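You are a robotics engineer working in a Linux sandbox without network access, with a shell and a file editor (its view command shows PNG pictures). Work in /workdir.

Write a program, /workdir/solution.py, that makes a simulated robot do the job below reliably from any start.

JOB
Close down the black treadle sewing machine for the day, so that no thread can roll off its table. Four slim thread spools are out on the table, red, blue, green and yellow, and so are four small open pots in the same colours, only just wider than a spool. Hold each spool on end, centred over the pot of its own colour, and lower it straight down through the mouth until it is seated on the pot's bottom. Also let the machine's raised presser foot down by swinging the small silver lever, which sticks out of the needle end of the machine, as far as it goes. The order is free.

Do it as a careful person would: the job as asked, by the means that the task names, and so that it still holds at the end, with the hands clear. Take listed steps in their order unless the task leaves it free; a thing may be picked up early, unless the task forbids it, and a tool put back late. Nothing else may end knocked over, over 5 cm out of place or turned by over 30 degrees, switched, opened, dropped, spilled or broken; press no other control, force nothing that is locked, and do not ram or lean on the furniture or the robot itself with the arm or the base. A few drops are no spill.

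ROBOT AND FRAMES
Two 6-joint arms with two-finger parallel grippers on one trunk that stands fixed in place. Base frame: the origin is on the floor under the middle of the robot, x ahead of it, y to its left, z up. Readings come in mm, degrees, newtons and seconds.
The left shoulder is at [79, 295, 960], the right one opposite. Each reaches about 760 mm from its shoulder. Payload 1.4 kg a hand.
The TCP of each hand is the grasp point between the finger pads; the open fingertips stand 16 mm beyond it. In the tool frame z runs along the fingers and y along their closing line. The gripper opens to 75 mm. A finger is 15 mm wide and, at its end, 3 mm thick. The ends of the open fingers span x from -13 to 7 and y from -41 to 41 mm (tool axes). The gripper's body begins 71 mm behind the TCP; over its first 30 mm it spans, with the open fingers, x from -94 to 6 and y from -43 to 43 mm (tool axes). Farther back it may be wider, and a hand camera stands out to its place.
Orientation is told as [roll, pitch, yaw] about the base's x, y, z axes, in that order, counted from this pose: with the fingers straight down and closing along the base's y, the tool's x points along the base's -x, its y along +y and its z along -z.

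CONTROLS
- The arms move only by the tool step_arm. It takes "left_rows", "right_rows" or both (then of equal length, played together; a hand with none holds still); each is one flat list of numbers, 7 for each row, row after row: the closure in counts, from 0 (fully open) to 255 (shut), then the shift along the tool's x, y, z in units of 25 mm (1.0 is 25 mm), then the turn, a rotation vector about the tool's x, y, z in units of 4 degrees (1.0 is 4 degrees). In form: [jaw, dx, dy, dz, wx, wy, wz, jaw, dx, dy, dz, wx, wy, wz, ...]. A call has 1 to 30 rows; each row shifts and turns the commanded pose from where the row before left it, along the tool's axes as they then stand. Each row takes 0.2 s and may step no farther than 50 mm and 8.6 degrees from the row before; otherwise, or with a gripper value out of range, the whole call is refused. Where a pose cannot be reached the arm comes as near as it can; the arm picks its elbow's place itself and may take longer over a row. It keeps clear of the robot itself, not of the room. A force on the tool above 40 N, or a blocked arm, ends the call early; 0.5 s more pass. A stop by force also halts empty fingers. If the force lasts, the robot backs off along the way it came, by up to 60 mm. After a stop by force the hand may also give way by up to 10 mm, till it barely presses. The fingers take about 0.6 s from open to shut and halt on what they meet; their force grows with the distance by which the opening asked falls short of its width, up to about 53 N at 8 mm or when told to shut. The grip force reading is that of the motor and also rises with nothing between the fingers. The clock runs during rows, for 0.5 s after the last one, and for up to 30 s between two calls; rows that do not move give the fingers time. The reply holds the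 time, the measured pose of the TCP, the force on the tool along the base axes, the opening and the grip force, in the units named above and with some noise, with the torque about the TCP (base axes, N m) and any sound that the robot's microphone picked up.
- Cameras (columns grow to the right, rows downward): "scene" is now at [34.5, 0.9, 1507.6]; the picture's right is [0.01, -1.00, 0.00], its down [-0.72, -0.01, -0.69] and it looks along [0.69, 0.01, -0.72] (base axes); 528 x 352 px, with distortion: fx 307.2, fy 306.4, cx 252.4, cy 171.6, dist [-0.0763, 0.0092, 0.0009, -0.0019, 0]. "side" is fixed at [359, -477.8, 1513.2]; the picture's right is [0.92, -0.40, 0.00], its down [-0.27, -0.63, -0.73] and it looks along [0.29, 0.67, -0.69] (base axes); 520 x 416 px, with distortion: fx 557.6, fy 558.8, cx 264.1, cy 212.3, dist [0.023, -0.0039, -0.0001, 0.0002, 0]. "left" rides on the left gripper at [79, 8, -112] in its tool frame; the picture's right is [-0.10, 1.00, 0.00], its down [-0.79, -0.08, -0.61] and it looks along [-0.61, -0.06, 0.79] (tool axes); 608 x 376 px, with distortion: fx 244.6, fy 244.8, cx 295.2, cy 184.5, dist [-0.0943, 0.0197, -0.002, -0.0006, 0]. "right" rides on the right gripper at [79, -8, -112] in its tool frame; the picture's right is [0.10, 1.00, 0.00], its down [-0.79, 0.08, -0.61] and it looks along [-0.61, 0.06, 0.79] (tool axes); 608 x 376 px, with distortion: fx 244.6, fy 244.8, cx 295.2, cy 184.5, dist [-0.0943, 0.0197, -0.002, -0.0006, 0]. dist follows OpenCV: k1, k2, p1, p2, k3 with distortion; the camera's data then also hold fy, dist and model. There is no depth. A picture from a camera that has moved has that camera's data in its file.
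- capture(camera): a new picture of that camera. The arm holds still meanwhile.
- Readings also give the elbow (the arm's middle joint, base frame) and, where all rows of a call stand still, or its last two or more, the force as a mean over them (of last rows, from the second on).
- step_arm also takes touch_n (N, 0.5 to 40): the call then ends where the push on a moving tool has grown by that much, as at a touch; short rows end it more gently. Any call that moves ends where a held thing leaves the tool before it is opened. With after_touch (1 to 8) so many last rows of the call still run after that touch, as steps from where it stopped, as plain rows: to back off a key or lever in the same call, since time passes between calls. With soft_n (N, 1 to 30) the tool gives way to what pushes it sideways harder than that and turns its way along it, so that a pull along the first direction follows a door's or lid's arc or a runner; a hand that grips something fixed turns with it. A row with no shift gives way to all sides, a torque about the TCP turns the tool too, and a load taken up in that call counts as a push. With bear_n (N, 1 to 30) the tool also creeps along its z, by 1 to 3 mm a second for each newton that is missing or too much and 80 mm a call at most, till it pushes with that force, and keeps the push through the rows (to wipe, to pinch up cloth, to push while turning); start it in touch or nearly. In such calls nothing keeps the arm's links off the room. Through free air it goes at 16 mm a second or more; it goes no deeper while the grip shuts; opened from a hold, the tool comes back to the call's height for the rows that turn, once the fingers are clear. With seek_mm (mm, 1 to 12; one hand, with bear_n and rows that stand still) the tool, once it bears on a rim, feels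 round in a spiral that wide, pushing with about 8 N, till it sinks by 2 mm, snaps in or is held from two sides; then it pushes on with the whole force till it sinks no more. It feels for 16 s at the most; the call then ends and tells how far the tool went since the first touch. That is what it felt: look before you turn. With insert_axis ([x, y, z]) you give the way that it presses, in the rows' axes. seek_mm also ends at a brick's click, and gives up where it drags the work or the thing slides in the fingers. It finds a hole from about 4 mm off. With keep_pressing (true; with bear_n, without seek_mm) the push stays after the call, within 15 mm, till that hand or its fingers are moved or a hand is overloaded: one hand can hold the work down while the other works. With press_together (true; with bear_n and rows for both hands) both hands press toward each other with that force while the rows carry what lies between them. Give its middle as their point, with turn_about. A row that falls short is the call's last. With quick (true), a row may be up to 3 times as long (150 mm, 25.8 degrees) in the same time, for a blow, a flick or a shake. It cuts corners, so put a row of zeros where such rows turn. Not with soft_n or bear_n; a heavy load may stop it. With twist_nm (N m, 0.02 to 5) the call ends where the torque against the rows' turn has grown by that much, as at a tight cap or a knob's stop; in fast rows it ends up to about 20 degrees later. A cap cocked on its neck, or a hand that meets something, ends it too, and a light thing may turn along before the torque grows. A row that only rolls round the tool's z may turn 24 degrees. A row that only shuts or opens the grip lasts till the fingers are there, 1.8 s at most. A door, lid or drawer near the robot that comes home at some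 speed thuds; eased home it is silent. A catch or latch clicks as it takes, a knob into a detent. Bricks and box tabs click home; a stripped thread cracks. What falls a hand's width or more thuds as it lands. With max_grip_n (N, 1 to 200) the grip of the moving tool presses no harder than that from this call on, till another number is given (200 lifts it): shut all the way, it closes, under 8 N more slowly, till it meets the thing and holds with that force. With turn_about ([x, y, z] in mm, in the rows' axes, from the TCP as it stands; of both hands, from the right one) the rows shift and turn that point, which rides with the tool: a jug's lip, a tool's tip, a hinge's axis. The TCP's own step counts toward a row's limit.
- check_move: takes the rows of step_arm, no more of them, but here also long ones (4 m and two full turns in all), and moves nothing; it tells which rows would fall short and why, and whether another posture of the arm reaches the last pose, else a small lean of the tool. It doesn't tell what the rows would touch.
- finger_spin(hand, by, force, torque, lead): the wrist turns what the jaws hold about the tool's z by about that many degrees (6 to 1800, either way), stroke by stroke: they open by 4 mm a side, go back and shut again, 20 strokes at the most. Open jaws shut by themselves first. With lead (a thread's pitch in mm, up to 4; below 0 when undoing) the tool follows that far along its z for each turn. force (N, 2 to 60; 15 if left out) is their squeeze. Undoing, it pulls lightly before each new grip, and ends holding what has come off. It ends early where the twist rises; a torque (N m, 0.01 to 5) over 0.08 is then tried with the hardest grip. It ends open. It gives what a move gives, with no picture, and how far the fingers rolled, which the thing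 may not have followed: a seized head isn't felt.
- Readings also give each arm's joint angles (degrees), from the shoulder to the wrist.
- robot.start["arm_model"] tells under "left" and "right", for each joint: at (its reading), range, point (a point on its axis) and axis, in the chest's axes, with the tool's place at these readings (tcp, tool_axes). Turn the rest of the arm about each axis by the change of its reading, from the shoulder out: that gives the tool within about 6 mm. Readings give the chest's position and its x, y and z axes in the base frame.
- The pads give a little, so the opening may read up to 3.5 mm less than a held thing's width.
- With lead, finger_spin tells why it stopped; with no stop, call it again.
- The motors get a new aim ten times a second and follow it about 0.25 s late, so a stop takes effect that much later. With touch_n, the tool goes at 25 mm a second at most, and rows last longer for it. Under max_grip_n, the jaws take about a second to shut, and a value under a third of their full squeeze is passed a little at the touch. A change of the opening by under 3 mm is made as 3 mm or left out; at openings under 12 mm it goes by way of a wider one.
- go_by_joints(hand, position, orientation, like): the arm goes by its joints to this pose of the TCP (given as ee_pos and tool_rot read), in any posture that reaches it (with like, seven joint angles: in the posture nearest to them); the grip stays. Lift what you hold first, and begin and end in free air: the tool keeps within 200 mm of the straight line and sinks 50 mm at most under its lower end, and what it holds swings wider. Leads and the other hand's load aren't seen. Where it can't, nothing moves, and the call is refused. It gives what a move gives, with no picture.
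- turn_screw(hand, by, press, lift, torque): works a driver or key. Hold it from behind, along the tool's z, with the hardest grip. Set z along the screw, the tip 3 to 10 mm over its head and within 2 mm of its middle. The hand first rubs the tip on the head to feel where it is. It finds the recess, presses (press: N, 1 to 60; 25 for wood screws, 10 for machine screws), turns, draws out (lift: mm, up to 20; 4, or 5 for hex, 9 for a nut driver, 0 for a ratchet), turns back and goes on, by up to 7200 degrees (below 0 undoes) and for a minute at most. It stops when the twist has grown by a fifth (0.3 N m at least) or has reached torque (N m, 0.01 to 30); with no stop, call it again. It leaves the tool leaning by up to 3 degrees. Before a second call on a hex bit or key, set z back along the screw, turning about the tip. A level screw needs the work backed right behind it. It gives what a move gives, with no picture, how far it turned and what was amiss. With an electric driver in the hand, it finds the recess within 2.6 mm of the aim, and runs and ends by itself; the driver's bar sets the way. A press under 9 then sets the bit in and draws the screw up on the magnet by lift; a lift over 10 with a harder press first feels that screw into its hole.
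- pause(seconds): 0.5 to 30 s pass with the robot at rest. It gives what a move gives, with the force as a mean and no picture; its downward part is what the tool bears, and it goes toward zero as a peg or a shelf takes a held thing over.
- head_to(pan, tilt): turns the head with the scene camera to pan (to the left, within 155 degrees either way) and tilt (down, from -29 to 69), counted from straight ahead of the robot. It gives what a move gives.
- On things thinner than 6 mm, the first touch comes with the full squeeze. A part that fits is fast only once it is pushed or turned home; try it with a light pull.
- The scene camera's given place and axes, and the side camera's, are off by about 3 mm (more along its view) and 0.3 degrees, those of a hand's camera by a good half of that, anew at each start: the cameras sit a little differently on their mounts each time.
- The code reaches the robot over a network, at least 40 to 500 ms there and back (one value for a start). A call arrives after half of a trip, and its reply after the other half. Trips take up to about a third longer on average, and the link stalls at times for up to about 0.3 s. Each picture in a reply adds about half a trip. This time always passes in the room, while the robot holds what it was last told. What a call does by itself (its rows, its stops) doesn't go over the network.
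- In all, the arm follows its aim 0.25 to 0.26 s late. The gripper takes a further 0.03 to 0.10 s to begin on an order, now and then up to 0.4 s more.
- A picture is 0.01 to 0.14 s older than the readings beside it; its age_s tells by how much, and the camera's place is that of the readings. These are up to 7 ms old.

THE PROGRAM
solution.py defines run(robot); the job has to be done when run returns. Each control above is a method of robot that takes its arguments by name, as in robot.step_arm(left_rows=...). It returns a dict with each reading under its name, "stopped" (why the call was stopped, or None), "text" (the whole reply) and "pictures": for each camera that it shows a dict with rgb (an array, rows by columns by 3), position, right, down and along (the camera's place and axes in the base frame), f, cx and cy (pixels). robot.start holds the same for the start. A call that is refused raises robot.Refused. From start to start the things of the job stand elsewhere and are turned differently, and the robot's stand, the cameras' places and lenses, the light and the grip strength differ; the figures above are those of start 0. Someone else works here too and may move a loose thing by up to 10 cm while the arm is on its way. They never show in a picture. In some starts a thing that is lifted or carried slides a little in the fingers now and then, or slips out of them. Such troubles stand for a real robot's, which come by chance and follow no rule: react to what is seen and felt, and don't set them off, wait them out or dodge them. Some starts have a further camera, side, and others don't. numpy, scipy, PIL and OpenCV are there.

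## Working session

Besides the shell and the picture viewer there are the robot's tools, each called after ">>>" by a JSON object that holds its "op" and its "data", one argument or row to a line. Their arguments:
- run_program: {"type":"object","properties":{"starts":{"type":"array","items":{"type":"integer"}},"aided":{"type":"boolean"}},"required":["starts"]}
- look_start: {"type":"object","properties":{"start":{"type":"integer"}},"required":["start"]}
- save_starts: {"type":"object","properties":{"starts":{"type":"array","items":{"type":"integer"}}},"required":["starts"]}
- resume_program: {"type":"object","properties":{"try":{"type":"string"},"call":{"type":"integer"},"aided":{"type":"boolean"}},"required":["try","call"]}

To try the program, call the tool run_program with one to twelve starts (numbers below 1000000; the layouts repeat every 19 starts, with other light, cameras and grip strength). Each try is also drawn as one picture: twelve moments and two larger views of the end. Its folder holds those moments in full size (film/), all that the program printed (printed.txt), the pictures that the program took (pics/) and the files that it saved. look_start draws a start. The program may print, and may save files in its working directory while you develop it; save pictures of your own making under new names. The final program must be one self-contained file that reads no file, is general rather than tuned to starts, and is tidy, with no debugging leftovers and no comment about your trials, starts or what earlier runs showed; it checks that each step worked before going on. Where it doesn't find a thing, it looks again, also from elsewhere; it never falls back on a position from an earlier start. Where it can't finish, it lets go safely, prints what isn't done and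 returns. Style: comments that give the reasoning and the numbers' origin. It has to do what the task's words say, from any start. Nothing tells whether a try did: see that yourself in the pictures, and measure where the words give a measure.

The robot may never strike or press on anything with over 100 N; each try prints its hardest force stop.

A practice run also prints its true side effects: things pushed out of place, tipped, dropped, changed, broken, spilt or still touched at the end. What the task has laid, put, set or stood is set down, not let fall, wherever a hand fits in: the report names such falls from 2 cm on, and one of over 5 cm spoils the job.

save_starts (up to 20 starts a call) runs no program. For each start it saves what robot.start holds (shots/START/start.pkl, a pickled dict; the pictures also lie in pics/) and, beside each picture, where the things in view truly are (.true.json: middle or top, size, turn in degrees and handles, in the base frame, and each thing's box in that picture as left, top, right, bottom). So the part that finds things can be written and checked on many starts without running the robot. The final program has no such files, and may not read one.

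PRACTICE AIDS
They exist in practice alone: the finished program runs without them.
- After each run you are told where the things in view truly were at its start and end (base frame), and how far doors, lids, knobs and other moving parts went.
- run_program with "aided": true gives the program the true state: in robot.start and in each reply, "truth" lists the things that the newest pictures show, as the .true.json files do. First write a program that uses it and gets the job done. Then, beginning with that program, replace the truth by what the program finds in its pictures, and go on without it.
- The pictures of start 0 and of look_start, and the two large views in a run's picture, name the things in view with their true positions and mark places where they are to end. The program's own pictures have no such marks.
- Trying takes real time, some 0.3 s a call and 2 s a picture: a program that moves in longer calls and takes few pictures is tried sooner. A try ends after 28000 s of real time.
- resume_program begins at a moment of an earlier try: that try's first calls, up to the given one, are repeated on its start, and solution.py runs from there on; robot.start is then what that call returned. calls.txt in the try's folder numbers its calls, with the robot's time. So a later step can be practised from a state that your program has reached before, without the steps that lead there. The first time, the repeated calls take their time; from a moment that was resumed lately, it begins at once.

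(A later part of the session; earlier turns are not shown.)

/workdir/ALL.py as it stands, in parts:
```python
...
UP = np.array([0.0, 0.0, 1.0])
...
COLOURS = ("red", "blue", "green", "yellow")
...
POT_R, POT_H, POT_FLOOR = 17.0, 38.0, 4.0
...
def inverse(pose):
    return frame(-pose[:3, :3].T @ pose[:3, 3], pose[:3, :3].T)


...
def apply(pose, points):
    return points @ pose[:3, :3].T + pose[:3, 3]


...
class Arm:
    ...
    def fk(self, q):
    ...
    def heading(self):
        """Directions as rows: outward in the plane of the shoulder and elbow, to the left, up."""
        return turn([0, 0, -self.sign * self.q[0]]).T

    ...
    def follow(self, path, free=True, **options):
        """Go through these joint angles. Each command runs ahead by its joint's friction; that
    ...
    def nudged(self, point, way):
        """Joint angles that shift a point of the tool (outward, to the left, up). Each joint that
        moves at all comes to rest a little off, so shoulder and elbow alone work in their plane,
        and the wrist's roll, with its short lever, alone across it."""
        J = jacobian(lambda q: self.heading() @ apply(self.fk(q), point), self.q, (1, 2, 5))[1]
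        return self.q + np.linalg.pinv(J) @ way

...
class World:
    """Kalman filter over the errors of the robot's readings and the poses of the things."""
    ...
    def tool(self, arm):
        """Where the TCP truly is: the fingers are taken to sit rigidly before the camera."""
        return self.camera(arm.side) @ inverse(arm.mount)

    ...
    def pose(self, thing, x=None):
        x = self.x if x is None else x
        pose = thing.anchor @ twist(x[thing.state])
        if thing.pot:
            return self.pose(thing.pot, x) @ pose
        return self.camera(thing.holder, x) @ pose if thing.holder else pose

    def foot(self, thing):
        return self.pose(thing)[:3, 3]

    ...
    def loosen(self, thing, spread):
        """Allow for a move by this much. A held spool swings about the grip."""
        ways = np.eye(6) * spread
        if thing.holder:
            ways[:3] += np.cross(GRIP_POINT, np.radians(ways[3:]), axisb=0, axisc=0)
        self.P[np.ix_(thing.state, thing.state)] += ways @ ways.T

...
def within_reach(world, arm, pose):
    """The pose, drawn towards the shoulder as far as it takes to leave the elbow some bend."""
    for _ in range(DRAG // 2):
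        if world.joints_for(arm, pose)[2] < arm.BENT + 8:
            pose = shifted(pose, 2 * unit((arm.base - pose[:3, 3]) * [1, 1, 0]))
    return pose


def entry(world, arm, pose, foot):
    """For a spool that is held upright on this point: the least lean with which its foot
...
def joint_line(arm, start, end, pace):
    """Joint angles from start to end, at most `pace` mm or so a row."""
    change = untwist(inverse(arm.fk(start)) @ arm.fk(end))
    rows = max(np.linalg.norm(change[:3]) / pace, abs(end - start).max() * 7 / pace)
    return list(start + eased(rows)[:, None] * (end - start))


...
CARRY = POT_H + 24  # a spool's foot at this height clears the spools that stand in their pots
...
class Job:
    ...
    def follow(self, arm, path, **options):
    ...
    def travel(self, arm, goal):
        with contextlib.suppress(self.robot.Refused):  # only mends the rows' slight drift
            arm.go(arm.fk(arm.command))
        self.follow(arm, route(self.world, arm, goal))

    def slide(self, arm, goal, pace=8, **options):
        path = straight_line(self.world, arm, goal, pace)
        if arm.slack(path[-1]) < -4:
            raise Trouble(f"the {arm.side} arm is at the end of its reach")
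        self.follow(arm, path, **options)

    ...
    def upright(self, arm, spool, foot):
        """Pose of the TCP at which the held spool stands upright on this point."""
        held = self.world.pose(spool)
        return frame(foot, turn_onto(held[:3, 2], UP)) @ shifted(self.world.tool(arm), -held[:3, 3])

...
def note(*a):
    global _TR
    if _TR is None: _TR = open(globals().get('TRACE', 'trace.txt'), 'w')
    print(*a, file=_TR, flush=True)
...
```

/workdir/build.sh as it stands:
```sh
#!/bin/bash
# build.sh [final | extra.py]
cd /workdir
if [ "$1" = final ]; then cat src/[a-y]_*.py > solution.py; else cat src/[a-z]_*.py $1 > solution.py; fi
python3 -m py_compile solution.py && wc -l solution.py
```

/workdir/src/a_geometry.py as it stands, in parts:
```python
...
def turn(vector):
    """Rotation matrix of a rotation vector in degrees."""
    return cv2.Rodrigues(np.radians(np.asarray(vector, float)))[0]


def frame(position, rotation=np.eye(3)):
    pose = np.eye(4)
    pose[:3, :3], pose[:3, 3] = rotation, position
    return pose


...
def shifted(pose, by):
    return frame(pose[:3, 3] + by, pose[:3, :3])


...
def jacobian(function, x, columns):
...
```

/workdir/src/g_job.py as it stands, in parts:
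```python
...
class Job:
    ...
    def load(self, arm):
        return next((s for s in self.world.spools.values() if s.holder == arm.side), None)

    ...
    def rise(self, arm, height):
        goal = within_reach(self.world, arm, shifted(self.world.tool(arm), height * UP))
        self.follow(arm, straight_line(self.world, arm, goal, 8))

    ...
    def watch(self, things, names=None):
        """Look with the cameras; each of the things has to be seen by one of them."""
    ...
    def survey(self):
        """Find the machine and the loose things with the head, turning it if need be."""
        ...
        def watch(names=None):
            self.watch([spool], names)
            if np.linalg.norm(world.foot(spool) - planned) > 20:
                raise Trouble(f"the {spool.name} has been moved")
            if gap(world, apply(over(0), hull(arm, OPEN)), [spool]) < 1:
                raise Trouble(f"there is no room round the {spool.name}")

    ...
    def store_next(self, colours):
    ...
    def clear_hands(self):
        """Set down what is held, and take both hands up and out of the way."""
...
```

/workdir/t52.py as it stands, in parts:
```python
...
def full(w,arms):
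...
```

```bash
cd /workdir && cat t12.py | head -40; sed -n 90,110p src/z_dev.py; cat x8.py; grep -n "def entry" -B2 -A28 src/f_plan.py; grep -n "def joint_line" -A10 src/f_plan.py; grep -n "def stances" -A50 src/f_plan.py
```

```text
import replay,re,sys,glob,numpy as np
np.set_printoptions(precision=1,suppress=True,linewidth=200)
for run in sys.argv[1:]:
    F=replay.Fake(run); print(run)
    L=open(glob.glob(f'runs/{run}*/trace.txt')[0]).read().split('\n')
    rec=[]; name=''
    for l in L:
        if l.startswith('== enter'): name=l[9:22]
        m=re.match(r'(\d+) LOOK (\w+).*rel \[(.*?)\].*tilt \[(.*?)\] inhand \[(.*?)\]',l)
        if m:
            n=int(m[1]); rel,tilt,inh=(np.array(m[k].split(),float) for k in (3,4,5))
            T=F.log[n][2].get('truth') or []
            sp=[t for t in T if t['name']=='thread spool' and t['centre'][2]>790]; po=[t for t in T if t['name']=='bead pot']
            if sp and po and rel[2]<50:
                s=max(sp,key=lambda t:t['centre'][2]); p=min(po,key=lambda t:np.hypot(*(np.array(t['centre'])-s['centre'])[:2]))
                d=np.array(s['centre'],float)-p['centre']; d[2]-=9; d[:2]-=28*np.radians(tilt)
                if np.hypot(*d[:2])<12: rec.append((n,name,rel,d,tilt,p['centre']))
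    rec=[r for k,r in enumerate(rec) if k+1==len(rec) or rec[k+1][0]!=r[0]+1]
    for nm in dict.fromkeys(r[1] for r in rec):
        R=[r for r in rec if r[1]==nm]; e=np.array([r[2]-r[3] for r in R]); print(' ',nm,'n',len(R),'est-true mean',e.mean(0),'sd',e.std(0))
        print('     blocked true',' '.join('(%.1f,%.1f)'%tuple(r[3][:2]) for r in R if 35<r[3][2]<38.6))
        print('     in      true',' '.join('(%.1f,%.1f|%.0f)'%tuple(r[3]) for r in R if r[3][2]<=35))
print(s,p)
    JOB = Job(Spy(robot))
    try: (globals().get('EXPERIMENT') or Job.run)(JOB)
    except Exception as e: note(traceback.format_exc()); print('EXC', repr(e))
    finally:
        note('WALL', round(_time.time() - _T0), 'cpu', round(_time.process_time()), {k: (len(v), round(sum(v))) for k, v in _WALL.items()})
        if not globals().get('REPLAY'): pickle.dump(_LOG, open('log.pkl', 'wb'))
_follow = Arm.follow
def _dfollow(self, path, **k):
    q0, c0 = self.q.copy(), self.command.copy()
    r = _follow(self, path, **k)
    if globals().get('JOINTS'):
        f = lambda v: ' '.join('%6.2f' % x for x in v)
        note('      want', f(path[-1] - q0), '| got', f(self.q - q0), '| cmd-q', f(self.command - self.q), '| miss', (self.fk(self.q) - self.fk(path[-1]))[:3, 3])
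    return r
Arm.follow = _dfollow

# ======== experiment: the yellow pair with the left arm only, to reach its limits
_plan = plan
def plan(world, colours, arms):
    r = _plan(world, colours, [world.arms['left']]); note('PLAN', r[0], r[2:]); return r
_entry = entry
def EXPERIMENT(job):
    def step():
        while not job.world.spools['yellow'].pot and job.tries['yellow'] < 3: job.store_next(['yellow'])
    job.persist(step, 3); job.persist(job.finish, 1)
84-
85-
86:def entry(world, arm, pose, foot):
87-    """For a spool that is held upright on this point: the least lean with which its foot
88-    reaches over the mouth of a pot there, and the arm's slack at that."""
89-    outward = unit((foot - arm.base) * [1, 1, 0])
90-
91-    def slack(lean):
92-        over = frame(foot + 4 * outward + (POT_H + 7) * UP, turn(lean * np.cross(outward, UP)))
93-        return arm.slack(world.joints_for(arm, over @ shifted(pose, -foot)))
94-
95-    lean = max(LEANS, key=lambda lean: min(slack(lean), 4))
96-    return lean, slack(lean)
97-
98-
99-def stances(world, arm, thing, grips=None):
100-    """The ways to hold a spool at this spool's or pot's place, as (pitch, yaw, cost, and the
101-    further cost that comes from each other spool, each pot, and each pot once it is filled).
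102-    The grips are poses of the TCP, by pitch, for a spool on the origin and a yaw of zero."""
103-    grips = grips or {pitch: holding(np.zeros(3), 0, pitch) for pitch in PITCHES}
104-    foot, body, found = world.foot(thing), hull(arm, OPEN), []
105-    others = [(t, False, world.foot(t), *((SPOOL_R, SPOOL_H) if t.kind == "spool"
106-                                         else (POT_R, POT_H)))
107-              for t in world.things if not t.holder]
108-    others += [(t, True, world.foot(t), SPOOL_R, SPOOL_H + POT_FLOOR)
109-               for t in world.things if t.kind == "pot"]
110-    for pitch, aside in itertools.product(grips, range(-48, 49, 6)):
111-        pose = frame(foot, turn([0, 0, bearing(arm.base, foot) + aside])) @ grips[pitch]
112-        slack = min(arm.slack(world.joints_for(arm, shifted(pose, h * UP))) for h in (0, 65))
113-        points, line, cost = apply(pose, body), sight_line(pose, arm, foot), 0
114-        if slack < 1 and (thing.kind == "spool" or entry(world, arm, pose, foot)[1] > 1):
257:def joint_line(arm, start, end, pace):
258-    """Joint angles from start to end, at most `pace` mm or so a row."""
259-    change = untwist(inverse(arm.fk(start)) @ arm.fk(end))
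260-    rows = max(np.linalg.norm(change[:3]) / pace, abs(end - start).max() * 7 / pace)
261-    return list(start + eased(rows)[:, None] * (end - start))
262-
263-
264-def straight_line(world, arm, goal, pace):
265-    """Joint angles that take the TCP to a pose near by along a straight line."""
266-    here = world.tool(arm)
267-    shift, spin = goal[:3, 3] - here[:3, 3], untwist(inverse(here) @ goal)[3:]
99:def stances(world, arm, thing, grips=None):
100-    """The ways to hold a spool at this spool's or pot's place, as (pitch, yaw, cost, and the
101-    further cost that comes from each other spool, each pot, and each pot once it is filled).
102-    The grips are poses of the TCP, by pitch, for a spool on the origin and a yaw of zero."""
103-    grips = grips or {pitch: holding(np.zeros(3), 0, pitch) for pitch in PITCHES}
104-    foot, body, found = world.foot(thing), hull(arm, OPEN), []
105-    others = [(t, False, world.foot(t), *((SPOOL_R, SPOOL_H) if t.kind == "spool"
106-                                         else (POT_R, POT_H)))
107-              for t in world.things if not t.holder]
108-    others += [(t, True, world.foot(t), SPOOL_R, SPOOL_H + POT_FLOOR)
109-               for t in world.things if t.kind == "pot"]
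110-    for pitch, aside in itertools.product(grips, range(-48, 49, 6)):
111-        pose = frame(foot, turn([0, 0, bearing(arm.base, foot) + aside])) @ grips[pitch]
112-        slack = min(arm.slack(world.joints_for(arm, shifted(pose, h * UP))) for h in (0, 65))
113-        points, line, cost = apply(pose, body), sight_line(pose, arm, foot), 0
114-        if slack < 1 and (thing.kind == "spool" or entry(world, arm, pose, foot)[1] > 1):
115-            # Last resorts: a far spool is lifted aslant, and a far pot is entered by the
116-            # leaning spool, which draws it nearer.
117-            near = pose if thing.kind == "spool" else within_reach(world, arm, pose)
118-            points = np.vstack([points, apply(near, body)])
119-            slack = arm.slack(world.joints_for(arm, near))
120-            cost = 20 + np.linalg.norm((near - pose)[:3, 3])
121-        if slack < 1:
122-            continue
123-        room = fixed_gap(world, np.vstack([points, points + 45 * UP, points + 90 * UP]))
124-        # Unlike a spool, the fixed things do not topple at a graze.
125-        cost += (pitch / 10 + abs(aside) / 30 + want(slack, 13, 3)
126-                 + want(room, 25, 5) + BARRED * (room < 1))
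127-        extra = {(t, filled): crowding(column_gap(points, *shape))
128-                 + min(2, want(column_gap(line, *shape), 12, 12))
129-                 for t, filled, *shape in others if t is not thing}
130-        found.append((pitch, bearing(arm.base, foot) + aside, cost, extra))
131-    return found
132-
133-
134-def crowding(room):
135-    return want(room, 22, 5) + BARRED * (room < 3)
136-
137-
138-def cheapest(world, options, colour, filled):
139-    """For each pitch the best of the stances, as (cost, yaw), once these colours are done."""
140-    best = {}
141-    for pitch, yaw, cost, extra in options:
142-        for (other, as_filled), more in extra.items():
143-            if other.kind == "spool":
144-                cost += more * (other.colour not in filled and other.colour != colour)
145-            else:
146-                cost += more * (not as_filled or other.colour in filled)
147-        best[pitch] = min(best.get(pitch, (np.inf,)), (cost, yaw))
148-    return best
149-
```

```bash
cd /workdir && cat > t61.py <<'E'
"""t61.py RUNS : entry attempts per spool, counted from calls.txt (3 step_arm in a row after captures, within put)"""
import sys,glob,os,re,json,numpy as np
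for run in sys.argv[1:]:
    for d in sorted(glob.glob(f'runs/{run}_*')):
        calls=[l.split() for l in open(d+'/calls.txt')]
        s=''.join({'step_arm':'s','capture':'c','go_by_joints':'g'}.get(c[-1],'h') for c in calls)
        st=int(d.split('start')[1])
        segs=[x for x in s.split('g')]
        n=[len(re.findall(r'(?<=cc)sss(?=cc)',x)) for x in segs]
        print(st, 'L%d'%(st%19), [k for k in n if k])
E
python3 t61.py 023 026 028 031 032
```

```text
225515 L4 [1, 1, 1, 1]
226299 L9 [1, 1, 1, 1]
245210 L15 [1, 1, 1, 1]
264141 L3 [1, 1, 1, 1]
266660 L14 [1, 1, 1, 1]
273982 L2 [1, 1, 5, 1]
379227 L6 [1, 1, 1, 1]
409550 L5 [2, 1, 1, 1]
690439 L17 [1, 1, 1, 1]
798134 L1 [1, 1, 1, 1]
863036 L18 [1, 1, 1, 1]
878969 L10 [1, 1, 1, 1]
200420 L8 [1, 1, 1, 1]
225655 L11 [1, 1, 1, 1]
391046 L7 [1, 1, 1, 1]
404949 L2 [1, 1, 1, 1]
439748 L12 [1, 1, 3, 1]
45860 L13 [1, 1, 1, 1]
468730 L0 [1, 1, 2, 1]
496178 L12 [1, 1, 1, 2]
535645 L16 [1, 1, 1, 1]
591111 L2 [1, 1, 4, 1]
617620 L6 [2, 1, 1, 1]
748858 L11 [1, 1, 1, 1]
100100 L8 [1, 1, 1, 2]
101208 L14 [1, 1, 1, 1]
147765 L2 [1, 1, 1]
23208 L9 [1, 1, 1, 1]
347496 L5 [1, 1, 4, 1]
394244 L13 [1, 1, 1, 1]
432215 L3 [1, 1, 1, 1]
761119 L17 [1, 1, 1, 1]
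769991 L16 [1, 1, 1, 1]
863161 L10 [2, 1, 1, 1]
886160 L0 [1, 1, 1, 1]
900183 L1 [1, 1, 1, 1]
162275 L15 [1, 1, 1, 1]
200127 L0 [2, 1, 1, 3]
259468 L4 [1, 1, 1, 1]
264691 L2 [1, 1, 1, 1]
315133 L18 [1, 1, 1, 1]
318442 L2 [1, 1, 3, 1]
333680 L2 [2, 1, 3, 1]
382989 L6 [1, 1, 1, 1]
424804 L2 [1, 1, 1, 1]
611997 L7 [1, 2, 1, 1]
713689 L11 [2, 1, 1, 1]
780228 L12 [1, 4, 1, 1]
147765 L2 [1, 1, 1, 1]
22026 L5 [1, 1, 1, 1]
234017 L13 [1, 1, 1, 1]
257122 L14 [1, 1, 1, 1]
367582 L8 [1, 1, 1, 1]
54311 L9 [1, 1, 1, 1]
638049 L10 [8, 1, 1, 1, 1]
642355 L3 [1, 1, 1, 1]
650709 L16 [1, 2, 1, 1]
711172 L2 [4, 1, 1, 1]
804272 L2 [1, 1, 1, 1]
842214 L1 [1, 1, 1, 1]
```

```bash
cd /workdir && cat > x10.py <<'E'

# ======== experiment: first spool only; joints and truth after every step of the entry
_f2 = Job.follow
def _tfollow(self, arm, path, **k):
    spool = self.load(arm); w = self.world
    if not (spool and globals().get('ENTERING')): return _f2(self, arm, path, **k)
    pot = w.pots[spool.colour]; q0 = arm.q.copy(); B = arm.heading(); f0 = w.foot(spool)
    point = apply(inverse(w.tool(arm)), f0); want = B @ (apply(arm.fk(path[-1]), point) - apply(arm.fk(q0), point))
    _f2(self, arm, path, **k)
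    T = self.robot.truth; f = lambda v: ' '.join('%5.2f' % x for x in v)
    near = lambda name, at: min((np.array(t['centre'], float) for t in T if t['name'] == name), key=lambda c: np.linalg.norm(c - at), default=np.full(3, np.nan))
    s, p = near('thread spool', w.foot(spool) + 28 * UP), near('bead pot', w.foot(pot) + 19 * UP)
    ts = s - 28 * w.pose(spool)[:3, 2]
    note('   STEP want', want, 'got', B @ (w.foot(spool) - f0), 'est', B @ (w.foot(spool) - w.foot(pot) - POT_H * UP), 'true', B @ (ts - p - 19 * UP), 'pot', B @ (p - arm.base),
         '| dq', f(path[-1] - q0), '| miss', f(arm.q - path[-1]))
Job.follow = _tfollow
_e2 = Job.enter
def _tenter(self, arm, spool, pot, watch):
    global ENTERING
    ENTERING = True; note('Q', arm.q, 'lead', np.round(arm.lead, 2).tolist())
    try:
        for k in range(globals().get('REPEAT', 1)):
            if k: self.rise(arm, 18); self.world.loosen(pot, World.STANDING); self.watch([spool, pot])
            _e2(self, arm, spool, pot, lambda: self.watch([spool, pot]))
    finally: ENTERING = False
Job.enter = _tenter
REPEAT = 2
def EXPERIMENT(job):
    job.clear_hands(); job.survey(); job.store_next(list(COLOURS))
E
sed -n 326,352p src/g_job.py; ./build.sh x10.py
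```

```text
    def store_spools(self):
        world = self.world
        while colours := [c for c in COLOURS if not world.spools[c].pot and self.tries[c] < 4]:
            found = [c for c in colours if world.spools[c].known and world.pots[c].known]
            if not found:
                self.tries[colours[0]] += 1
                raise Trouble(f"the {colours[0]} spool or pot is not to be found")
            self.store_next(found)

    # ---- the lever
    def grip_lever(self, arm, stance):
        """Take the paddle. If the pads miss its far edge, they shut too far; then go deeper."""
        def goal(deeper, back=0):
            return drawn_back(pinching(self.world, self.lever, *stance) @ frame(deeper * UP), back)

        width = 2 * PADDLE_HALF @ abs(turn([0, stance[0], 0])[0])
        self.settle(arm, lambda: goal(0, 25), 3.5, lambda: self.watch([self.world.machine]))
        for deeper in (0, 3, 6):
            arm.grip(LEVER_OPEN)
            with contextlib.suppress(Trouble):  # a finger may brush the machine; the width tells
                self.settle(arm, lambda: goal(deeper), 2, lambda: self.watch([]), legs=3)
            arm.grip(0, 28)
            if width - 1.2 < arm.opening < width + 5:
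                return
        raise Trouble(f"the fingers shut to {arm.opening:.0f} mm on the lever")

    def swing_lever(self, arm, stance):
1869 solution.py
```

>>> {"op": "run_program", "data": {
  "starts": [638049,711172],
  "aided": true
}}

```text
start 638049: the program ran to its end; ended at 144 s after 90 calls; force stops 0; side effects: none; picture: runs/034_start638049/film.png
truly, at the start (base frame, mm): thread spool middle [499.0, 105.0, 788.0], turned 46.0 degrees; bead pot middle [507.0, 50.0, 779.0], turned 121.0 degrees; thread spool middle [581.0, 2.0, 788.0], turned 135.0 degrees; bead pot middle [505.0, -15.0, 779.0], turned -58.0 degrees; thread spool middle [574.0, -121.0, 788.0], turned -44.0 degrees; bead pot middle [489.0, -83.0, 779.0], turned -10.0 degrees; thread spool middle [564.0, -199.0, 788.0], turned 49.0 degrees; bead pot middle [476.0, -211.0, 779.0], turned 18.0 degrees; treadle machine foot lever middle [723.0, -48.0, 847.0], turned to 50.0 degrees (shut 0.0, open 50.0); thread cop middle [509.0, -368.0, 921.0], turned -90.0 degrees; thread cop middle [510.0, -363.0, 876.0], turned -90.0 degrees; thread cop middle [554.0, -346.0, 921.0], turned -90.0 degrees; thread cop middle [511.0, -359.0, 831.0], turned -90.0 degrees; thread cop middle [558.0, -348.0, 876.0], turned -90.0 degrees; tall plastic jar middle [538.0, -370.0, 887.0], turned -90.0 degrees; thread cop middle [551.0, -396.0, 921.0], turned -90.0 degrees
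truly, at the end (base frame, mm): thread spool middle [499.0, 105.0, 788.0], turned 46.0 degrees; bead pot middle [507.0, 50.0, 779.0], turned 121.0 degrees; thread spool middle [581.0, 2.0, 788.0], turned 135.0 degrees; bead pot middle [505.0, -15.0, 779.0], turned -58.0 degrees; thread spool middle [574.0, -121.0, 788.0], turned -44.0 degrees; bead pot middle [489.0, -83.0, 779.0], turned -10.0 degrees; thread spool middle [468.0, -212.0, 792.0], turned 45.0 degrees; bead pot middle [468.0, -213.0, 779.0], turned 16.0 degrees; treadle machine foot lever middle [723.0, -48.0, 847.0], turned to 50.0 degrees (shut 0.0, open 50.0); thread cop middle [511.0, -359.0, 831.0], turned -90.0 degrees; thread cop middle [510.0, -363.0, 876.0], turned -90.0 degrees; thread cop middle [513.0, -355.0, 786.0], turned -90.0 degrees; thread cop middle [558.0, -348.0, 876.0], turned -90.0 degrees; thread cop middle [561.0, -352.0, 831.0], turned -90.0 degrees; tall plastic jar middle [538.0, -370.0, 887.0], turned -90.0 degrees; thread cop middle [554.0, -346.0, 921.0], turned -90.0 degrees
truly, parts that move: treadle machine foot lever turns from 0 (shut) to 50 (open) degrees: 50 at the start, 50 to 50 on the way, 50 at the end; treadle machine needle bar slides from 0 (shut) to 28 (open) mm: 0 at the start, 0 to 0 on the way, 0 at the end

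start 711172: the program ran to its end; ended at 104 s after 65 calls; force stops 0; side effects: none; picture: runs/034_start711172/film.png
truly, at the start (base frame, mm): thread spool middle [490.0, 193.0, 788.0], turned -165.0 degrees; bead pot middle [463.0, 117.0, 779.0], turned -174.0 degrees; thread spool middle [559.0, 140.0, 788.0], turned 7.0 degrees; bead pot middle [495.0, 57.0, 779.0], turned -45.0 degrees; thread spool middle [639.0, 33.0, 788.0], turned 30.0 degrees; bead pot middle [579.0, 8.0, 779.0], turned 42.0 degrees; thread spool middle [665.0, -61.0, 788.0], turned 41.0 degrees; bead pot middle [721.0, -83.0, 779.0], turned 156.0 degrees; treadle machine foot lever middle [687.0, 194.0, 847.0], turned to 50.0 degrees (shut 0.0, open 50.0); tied bundle middle [436.0, 461.0, 798.0], turned -45.0 degrees; red sash middle [254.0, 347.0, 727.0], its own corners [[176.0, 344.0, 605.0], [292.0, 226.0, 761.0], [386.0, 294.0, 762.0], [258.0, 421.0, 627.0]], 54% lying open; pattern box middle [618.0, 519.0, 812.0], turned -45.0 degrees
truly, at the end (base frame, mm): thread spool middle [490.0, 193.0, 788.0], turned -165.0 degrees; bead pot middle [463.0, 117.0, 779.0], turned -174.0 degrees; thread spool middle [480.0, 64.0, 792.0], turned -3.0 degrees; bead pot middle [480.0, 64.0, 779.0], turned -44.0 degrees; thread spool middle [639.0, 33.0, 788.0], turned 30.0 degrees; bead pot middle [579.0, 8.0, 779.0], turned 42.0 degrees; thread spool middle [665.0, -61.0, 788.0], turned 41.0 degrees; bead pot middle [721.0, -83.0, 779.0], turned 156.0 degrees; treadle machine foot lever middle [687.0, 194.0, 847.0], turned to 50.0 degrees (shut 0.0, open 50.0); treadle machine needle bar middle [718.0, 173.0, 881.0], slid to 0.0 (shut 0.0, open 28.0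); treadle machine presser foot middle [728.0, 184.0, 787.0], slid to 11.5 (shut 0.0, open 12.0); bobbin middle [767.0, 39.0, 771.0], turned -45.0 degrees; thread cop middle [759.0, -179.0, 876.0], turned -45.0 degrees; thread cop middle [761.0, -183.0, 921.0], turned -45.0 degrees; thread cop middle [757.0, -175.0, 831.0], turned -45.0 degrees; thread cop middle [778.0, -135.0, 921.0], turned -45.0 degrees
truly, parts that move: treadle machine foot lever turns from 0 (shut) to 50 (open) degrees: 50 at the start, 50 to 50 on the way, 50 at the end; treadle machine needle bar slides from 0 (shut) to 28 (open) mm: 0 at the start, 0 to 0 on the way, 0 at the end; treadle machine presser foot slides from 0 (shut) to 12 (open) mm: 11.5 at the start, 11.5 to 11.5 on the way, 11.5 at the end
```

```bash
cd /workdir && cp final_v4.py solution.py; for s in 638049 711172; do echo "#### $s"; grep -E "^Q|STEP|== enter|== take|TROUBLE" runs/034_start$s/trace.txt | sed 's/  */ /g' | cut -c1-235; done
```

```text
#### 638049
== take right yellow spool 11.5 30
Q [ 12.7 20.5 105.2 24.3 91. -2.4] lead [[-0.26, -1.0, -0.42, -0.5, -0.33, -0.34], [0.26, 0.77, 0.35, 0.46, 0.38, 0.25]]
== enter right yellow spool yellow pot
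 STEP want [ 2.3 -0.2 -17.1] got [ 2.8 -1.4 -17.9] est [ 4.3 -1.2 6.5] true [ 4.2 -1.3 7.2] pot [ 425.4 -4.9 -181. ] | dq -0.10 -3.73 12.80 -16.51 -0.15 -0.03 | miss -0.12 0.12 -0.06 -0.15 -0.04 -0.27
 STEP want [0. 1.5 0. ] got [0.9 1.4 1.1] est [ 5.3 -0.2 8.1] true [ 5.4 -0.2 8.2] pot [ 425.4 -3.3 -181. ] | dq 0.00 -0.00 -0.01 0.00 0.00 1.23 | miss -0.03 -0.11 0.00 -0.11 -0.01 0.04
 STEP want [ -2.1 -0. -11.6] got [-0.6 0.1 -8.9] est [ 4.4 -0.2 -0.7] true [3.7 0. 0.1] pot [ 426.4 -3.3 -181. ] | dq 0.00 1.99 -0.46 0.00 0.00 -0.00 | miss 0.00 -0.30 -0.09 -0.03 -0.01 0.02
 STEP want [-8.9 -0. -3.2] got [-6. -0.3 1. ] est [-1.6 -0.5 0.3] true [-3.5 -0.4 1.1] pot [ 427.6 -2.5 -181. ] | dq 0.00 -0.78 1.55 0.00 0.00 -0.00 | miss -0.06 -0.65 0.30 -0.68 -0.02 -0.01
 STEP want [-2.1 0. -9.3] got [5. 0.4 0. ] est [ 3.4 -0.1 0.3] true [-3.3 -0.4 1.2] pot [ 432.7 -2.2 -181. ] | dq 0.00 1.58 -0.33 0.00 0.00 0.00 | miss 0.08 -0.89 -0.43 -0.31 0.03 -0.00
 STEP want [-0. 0. 7.2] got [-0.8 0.9 8.1] est [-3.8 0.3 8.8] true [-5.5 -1. 9.2] pot [ 432.7 -2.8 -181. ] | dq 0.00 -0.86 -0.76 1.61 -0.00 0.00 | miss 0.11 -0.22 0.07 0.17 -0.00 0.01
 STEP want [ 7.7 -0.2 -1.6] got [ 6.4 -0.6 -2.9] est [ 2.6 -0.3 5.9] true [ 1.1 -0.6 6.2] pot [ 432.7 -3.7 -181. ] | dq 0.21 0.99 -0.36 -1.64 0.48 -0.06 | miss 0.07 0.01 0.16 0.04 0.21 0.06
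 STEP want [0. 0.9 0. ] got [-2.2 0.6 0.3] est [-0.7 -0.3 6.2] true [-0.8 -0. 6.2] pot [ 432.6 -5.8 -181. ] | dq 0.00 -0.01 0.00 0.00 0.00 0.75 | miss -0.02 -0.33 0.29 0.22 0.02 -0.05
 STEP want [4.8 0.1 1. ] got [ 2.8 -1.6 -0.7] est [ 2. -1.7 5.4] true [ 2. -0.8 5.2] pot [ 432.6 -5.6 -181. ] | dq 0.12 0.52 -0.71 -0.25 0.22 -0.00 | miss -0.19 0.04 0.16 0.15 -0.03 -0.29
 STEP want [0. 1.1 0. ] got [-0.9 0.8 0.2] est [ 1.3 -0.2 5.5] true [ 1.2 -0.4 6.2] pot [ 432.6 -5.1 -181. ] | dq 0.00 -0.01 0.00 0.00 0.00 0.87 | miss 0.00 -0.13 0.10 0.13 -0.02 -0.29
 STEP want [ 1.2 -0. -9.5] got [ -0.6 -0.1 -10.5] est [ 1.1 -0.3 -4.6] true [ 0.6 -0.4 -4.9] pot [ 432.6 -5.1 -181. ] | dq 0.00 2.06 -0.96 0.00 0.00 -0.00 | miss -0.01 0.01 0.12 0.15 0.02 0.03
 STEP want [-5.6 0. 0.6] got [-5.4 0.1 0.5] est [-4.2 -0.2 -4.1] true [-0.5 -0.2 -3.9] pot [ 428.5 -5.1 -181. ] | dq 0.00 -1.02 1.19 0.00 0.00 0.00 | miss 0.01 0.16 -0.27 0.24 -0.00 0.00
 STEP want [-2. 0. -4.9] got [-3.9 0.3 -6.5] est [ -8.1 0.2 -10.6] true [ 0. -0.4 -10.9] pot [ 424.4 -5.3 -181. ] | dq 0.00 0.68 0.01 0.00 0.00 0.00 | miss 0.05 -0.01 0.39 -0.21 0.01 -0.02
 STEP want [-0.1 0. 17.9] got [ 1.4 -0.7 18.9] est [ 1.8 -0.8 7.9] true [2.1 0.1 8.1] pot [ 423.4 -5.5 -181. ] | dq 0.00 -2.12 -1.82 3.95 0.00 0.00 | miss -0.11 0.13 -0.38 0.18 -0.04 0.03
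== enter right yellow spool yellow pot
 STEP want [ 1.1 0.4 -0.7] got [ 1.9 -0. -0.4] est [ 4.6 -0.4 7.4] true [ 4.2 -1.3 7.2] pot [ 423.4 -4.6 -181. ] | dq 0.23 -1.79 4.22 -5.46 0.37 0.04 | miss 0.09 0.01 -0.09 -0.05 0.28 0.12
 STEP want [0. 1.4 0. ] got [-0.3 0.9 1.7] est [ 3.7 -0.5 9.2] true [3.4 0.1 9.2] pot [ 423.4 -6.9 -181. ] | dq 0.00 -0.01 0.01 0.00 0.00 1.13 | miss -0.07 -0.44 0.28 -0.09 -0.09 -0.20
 STEP want [ -1.3 -0. -12.8] got [-0.7 -0.2 -9.6] est [ 3.4 -0.4 -0.4] true [2. 1.4 0.1] pot [ 424.4 -6.6 -181. ] | dq 0.00 2.38 -0.73 0.00 0.00 -0.00 | miss -0.19 -0.46 -0.02 0.15 -0.32 -0.02
 STEP want [-7.9 -0. -3.6] got [-6.6 0.1 0.2] est [-3.3 -0.2 -0.2] true [-0.5 -0. 0.1] pot [ 420.5 -4.3 -181. ] | dq 0.00 -0.56 1.32 0.00 0.00 0.00 | miss 0.01 -0.53 -0.03 0.07 0.01 0.04
 STEP want [-2.1 -0. -8.8] got [-3.2 0.3 -9.3] est [-6.5 0. -9.5] true [-1.2 -0. -8.9] pot [ 417.4 -4.7 -181. ] | dq 0.00 1.50 -0.29 0.00 0.00 -0.00 | miss 0.03 0.03 -0.01 0.21 -0.02 -0.02
#### 711172
== take left blue spool -17.3 30
Q [29.1 36.7 82. 33.6 90.2 2.6] lead [[-0.26, -1.06, -0.4, -0.4, -0.4, -0.3], [0.19, 0.73, 0.34, 0.38, 0.27, 0.21]]
== enter left blue spool blue pot
 STEP want [ 7.4 0.5 -14. ] got [ 7.7 1.3 -13.6] est [4.7 0.8 6.8] true [ 3.8 -0.8 8.2] pot [ 498.3 -0.6 -181. ] | dq 0.04 -4.79 14.34 -17.67 0.19 -0.06 | miss -0.06 0.26 -0.34 0.26 0.01 -0.24
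 STEP want [ -1.3 -0. -10.7] got [-0.3 -0.5 -8. ] est [ 3.8 -0.9 -0.8] true [ 2.5 -1.5 0.1] pot [ 499.6 -1.2 -181. ] | dq 0.00 1.62 -0.49 0.00 0.00 0.00 | miss -0.07 -0.38 0.09 -0.10 -0.33 -0.01
 STEP want [-8.4 -0. -3.2] got [-7.9 -0.2 -0.6] est [-4.1 -1.1 -1.4] true [-0.5 -0.7 -0.9] pot [ 495.2 -2. -181. ] | dq 0.00 -0.69 1.53 0.00 0.00 0.00 | miss 0.03 -0.51 0.37 -0.30 0.01 -0.05
 STEP want [-2.1 0. -7.6] got [-2.3 0.1 -7.1] est [-6.4 -1. -8.5] true [-0. -0.2 -7.9] pot [ 492.1 -2.3 -181. ] | dq 0.00 1.02 -0.14 0.00 0.00 0.00 | miss -0.00 -0.11 0.04 0.07 0.01 -0.03
 STEP want [-0.1 -0. 18. ] got [ 0. -0. 18.2] est [-0.1 -0.3 10.2] true [ 0.1 -0.2 11.1] pot [ 492.1 -2.3 -181. ] | dq 0.00 -1.69 -1.80 3.48 0.00 0.00 | miss -0.04 -0.17 0.26 -0.27 -0.10 0.02
== enter left blue spool blue pot
 STEP want [ 3.6 0. -3.1] got [ 2.3 1.5 -3.3] est [2.9 1.4 6.5] true [2.3 1.8 7.2] pot [ 492.1 -2.7 -181. ] | dq 0.13 -0.80 3.11 -4.60 0.30 -0.03 | miss -0.09 -0.01 0.01 0.22 0.13 -0.20
 STEP want [ 0. -1.6 0. ] got [-1.1 -2.1 0.7] est [ 1.7 -0.6 7.2] true [ 1. -0.4 8.2] pot [ 492.1 -2.3 -181. ] | dq 0.00 -0.00 0.01 0.00 0.00 1.29 | miss 0.03 -0.29 0.28 -0.02 -0.02 0.02
 STEP want [ 1.3 -0. -10.9] got [ 4.6 0.1 -8.5] est [ 6.2 0. -1.2] true [ 1.7 0.1 -0.8] pot [ 495.6 -2.3 -181. ] | dq 0.00 2.06 -1.04 0.00 0.00 -0.00 | miss -0.06 -0.15 -0.02 -0.57 -0.12 -0.01
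 STEP want [-10.7 0. -2.8] got [-13. -0.2 -2.3] est [-6.9 -0.2 -3.5] true [-0.6 -0.9 -2.9] pot [ 484.9 -1.9 -181. ] | dq 0.00 -1.10 2.04 0.00 0.00 0.00 | miss -0.01 -0.36 0.36 0.18 -0.06 0.02
 STEP want [-2. -0. -5.5] got [-4.6 -0.6 -7.8] est [-11.4 -0.7 -11.3] true [ 0.3 -1.3 -9.9] pot [ 479.5 -2.7 -181. ] | dq 0.00 0.67 0.01 0.00 0.00 0.00 | miss 0.01 -0.02 0.46 -0.12 -0.14 -0.02
```

```bash
cd /workdir && cat > x11.py <<'E'

# ======== experiment: many entries with one spool, by variants
def _joint(job, arm, spool, j, axis, mm):
    w = job.world; point = apply(inverse(w.tool(arm)), w.foot(spool))
    J = jacobian(lambda q: arm.heading() @ apply(arm.fk(q), point), arm.q, (j,))[1]
    goal = arm.q.copy(); goal[j] += mm / J[axis, j]
    job.follow(arm, joint_line(arm, arm.q, goal, 3.5), free=False)
VARIANTS = {
    'old': (7, lambda s, p, j: (s(3, -3.5), s(-4.5, -4), s(p()[0] - 2, -9))),
    'in3': (7, lambda s, p, j: (s(3, -3.5), s(-4.5, -4), j(1, 2, min(-2, -9 - p()[2])))),
    'diag': (7, lambda s, p, j: (s(3, -3.5), s(-7, -9))),
    'old10': (10, lambda s, p, j: (s(3, -3.5), s(-4.5, -4), s(p()[0] - 2, -9))),
    'elbow': (7, lambda s, p, j: (s(3, -3.5), j(2, 0, min(-2, -4.5 - p()[0])), j(1, 2, min(-2, -9 - p()[2])))),
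    'wrist': (7, lambda s, p, j: (s(3, -3.5), j(3, 0, min(-2, -4.5 - p()[0])), j(1, 2, min(-2, -9 - p()[2])))),
}
ROUNDS, NEAREST = 5, True
_e2 = Job.enter
def _venter(self, arm, spool, pot, watch0):
    world = self.world; home = world.foot(pot).copy()
    watch = lambda: self.watch([spool, pot])
    def true():
        T = self.robot.truth; B = arm.heading()
        near = lambda name, at: min((np.array(t['centre'], float) for t in T if t['name'] == name), key=lambda c: np.linalg.norm(c - at), default=np.full(3, np.nan))
        s, p = near('thread spool', world.foot(spool) + 28 * UP), near('bead pot', world.foot(pot) + 19 * UP)
        return np.r_[B @ (s - 28 * world.pose(spool)[:3, 2] - p - 19 * UP), p]
    def place(): return arm.heading() @ (world.foot(spool) - world.foot(pot) - POT_H * UP)
    def leaning(at):
        foot = world.foot(pot) + POT_H * UP + at @ arm.heading()
        return frame(foot, turn(-lean * arm.heading()[1])) @ shifted(self.upright(arm, spool, foot), -foot)
    def nudge(way):
        goal = arm.nudged(apply(inverse(world.tool(arm)), world.foot(spool)), way)
        self.follow(arm, joint_line(arm, arm.q, goal, 3.5), free=False)
    def steer(o, u): nudge(([o, 0, u] - place()) * [1, 0, 1]); seq.append(true())
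    def joint(j, axis, mm): _joint(self, arm, spool, j, axis, mm); seq.append(true())
    least = entry(world, arm, self.upright(arm, spool, home), home)[0]
    note('Q', arm.side, spool.colour, arm.q, 'reach', np.hypot(*(home - arm.base)[:2]).round(), 'least', least)
    for name in list(VARIANTS) * ROUNDS:
        lean, strokes = VARIANTS[name]; lean = max(lean, least)
        start = np.array([4, 0, 7])
        self.slide(arm, leaning(start), pace=6)
        for _ in range(5):
            watch()
            miss, askew = start - place(), world.pose(spool)[:3, 2] @ arm.heading()[1]
            if (abs(miss) > [3.5, 3, 5]).any() or abs(askew) > 0.05: self.slide(arm, leaning(start), pace=6)
            elif abs(miss[1]) > 0.45: nudge(miss * [0, 1, 0])
            else: break
        else: watch()
        seq = [true()]
        strokes(steer, place, joint)
        world.loosen(pot, 3 * World.STANDING); watch()
        if -4.5 < place()[2] < -2.5:
            nudge([-4, 0, -5]); seq.append(true()); world.loosen(pot, 2 * World.STANDING); watch()
        ok = place()[2] < -4.5
        note('TRY', json.dumps([name, bool(ok), [np.r_[v[:3], (arm.heading() @ (v[3:] - seq[0][3:]))[:2]].round(1).tolist() for v in seq]]))
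        if ok:
            back = (home - world.foot(pot)) * [1, 1, 0]
            if np.linalg.norm(back) > 4:
                self.slide(arm, shifted(world.tool(arm), back + min(0, -10 - place()[2]) * UP), 4, free=False)
                pot.anchor = shifted(pot.anchor, back); world.loosen(pot, 2 * World.STANDING)
        self.rise(arm, 20 - place()[2]); world.loosen(pot, World.STANDING); watch()
        self.travel(arm, within_reach(world, arm, self.upright(arm, spool, world.foot(pot) + CARRY * UP)))
    _e2(self, arm, spool, pot, watch)
    raise SystemExit
Job.enter = _venter
import json
def EXPERIMENT(job):
    job.clear_hands(); job.survey(); w = job.world
    reach = lambda c: min(np.hypot(*(w.foot(w.pots[c]) - a.base)[:2]) for a in job.arms.values())
    try: job.store_next([(min if NEAREST else max)(COLOURS, key=reach)])
    except SystemExit: pass
E
grep -n "^def jacobian" -A12 src/a_geometry.py; ./build.sh x11.py; cat mock.py | head -20 | cut -c1-160
```

```text
110:def jacobian(function, x, columns):
111-    base = function(x)
112-    result = np.zeros((len(base), len(x)))
113-    for k in columns:
114-        nudged = x.copy()
115-        nudged[k] += 1e-3
116-        result[:, k] = (function(nudged) - base) / 1e-3
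117-    return base, result
118-
119-
120-FINGERS_DOWN = np.diag([-1.0, 1.0, -1.0])
121-LENS = {"left": np.array([79.0, 8, -112]), "right": np.array([79.0, -8, -112])}  # tool frame
122-
1910 solution.py
# crude mock: perfect arms, perfect sight; only to catch Python errors and route failures
from t5 import *
import lib
class Rb:
    class Refused(Exception): pass
    def head_to(s,**k): return {}
def make(i):
    rb=Rb(); rb.start=tr.start(i); job=Job(rb); w0=setup(i); w=job.world
    job.sim=0
    def send(self,aims,**o):
        job.sim+=0.2*len(aims)+0.6
        self.command=aims[-1]; self.q=aims[-1]-self.lead.mean(0)
        if o.get('max_grip_n'): self.opening=15.5 if w.tool(self)[2,3]>828 else 23.
        elif self.jaw<255: self.opening=75*(1-self.jaw/255)
        if self.opening==15.5:
            self.sounds='click'
            if job.lever<1: self.q=self.stop
            self.stop=self.q
    def go(self,pose): self.q=self.ik(pose); self.command=self.q+self.lead.mean(0); job.sim+=1
    Arm.send,Arm.go,Arm.hear=send,go,lambda s,r:r
```

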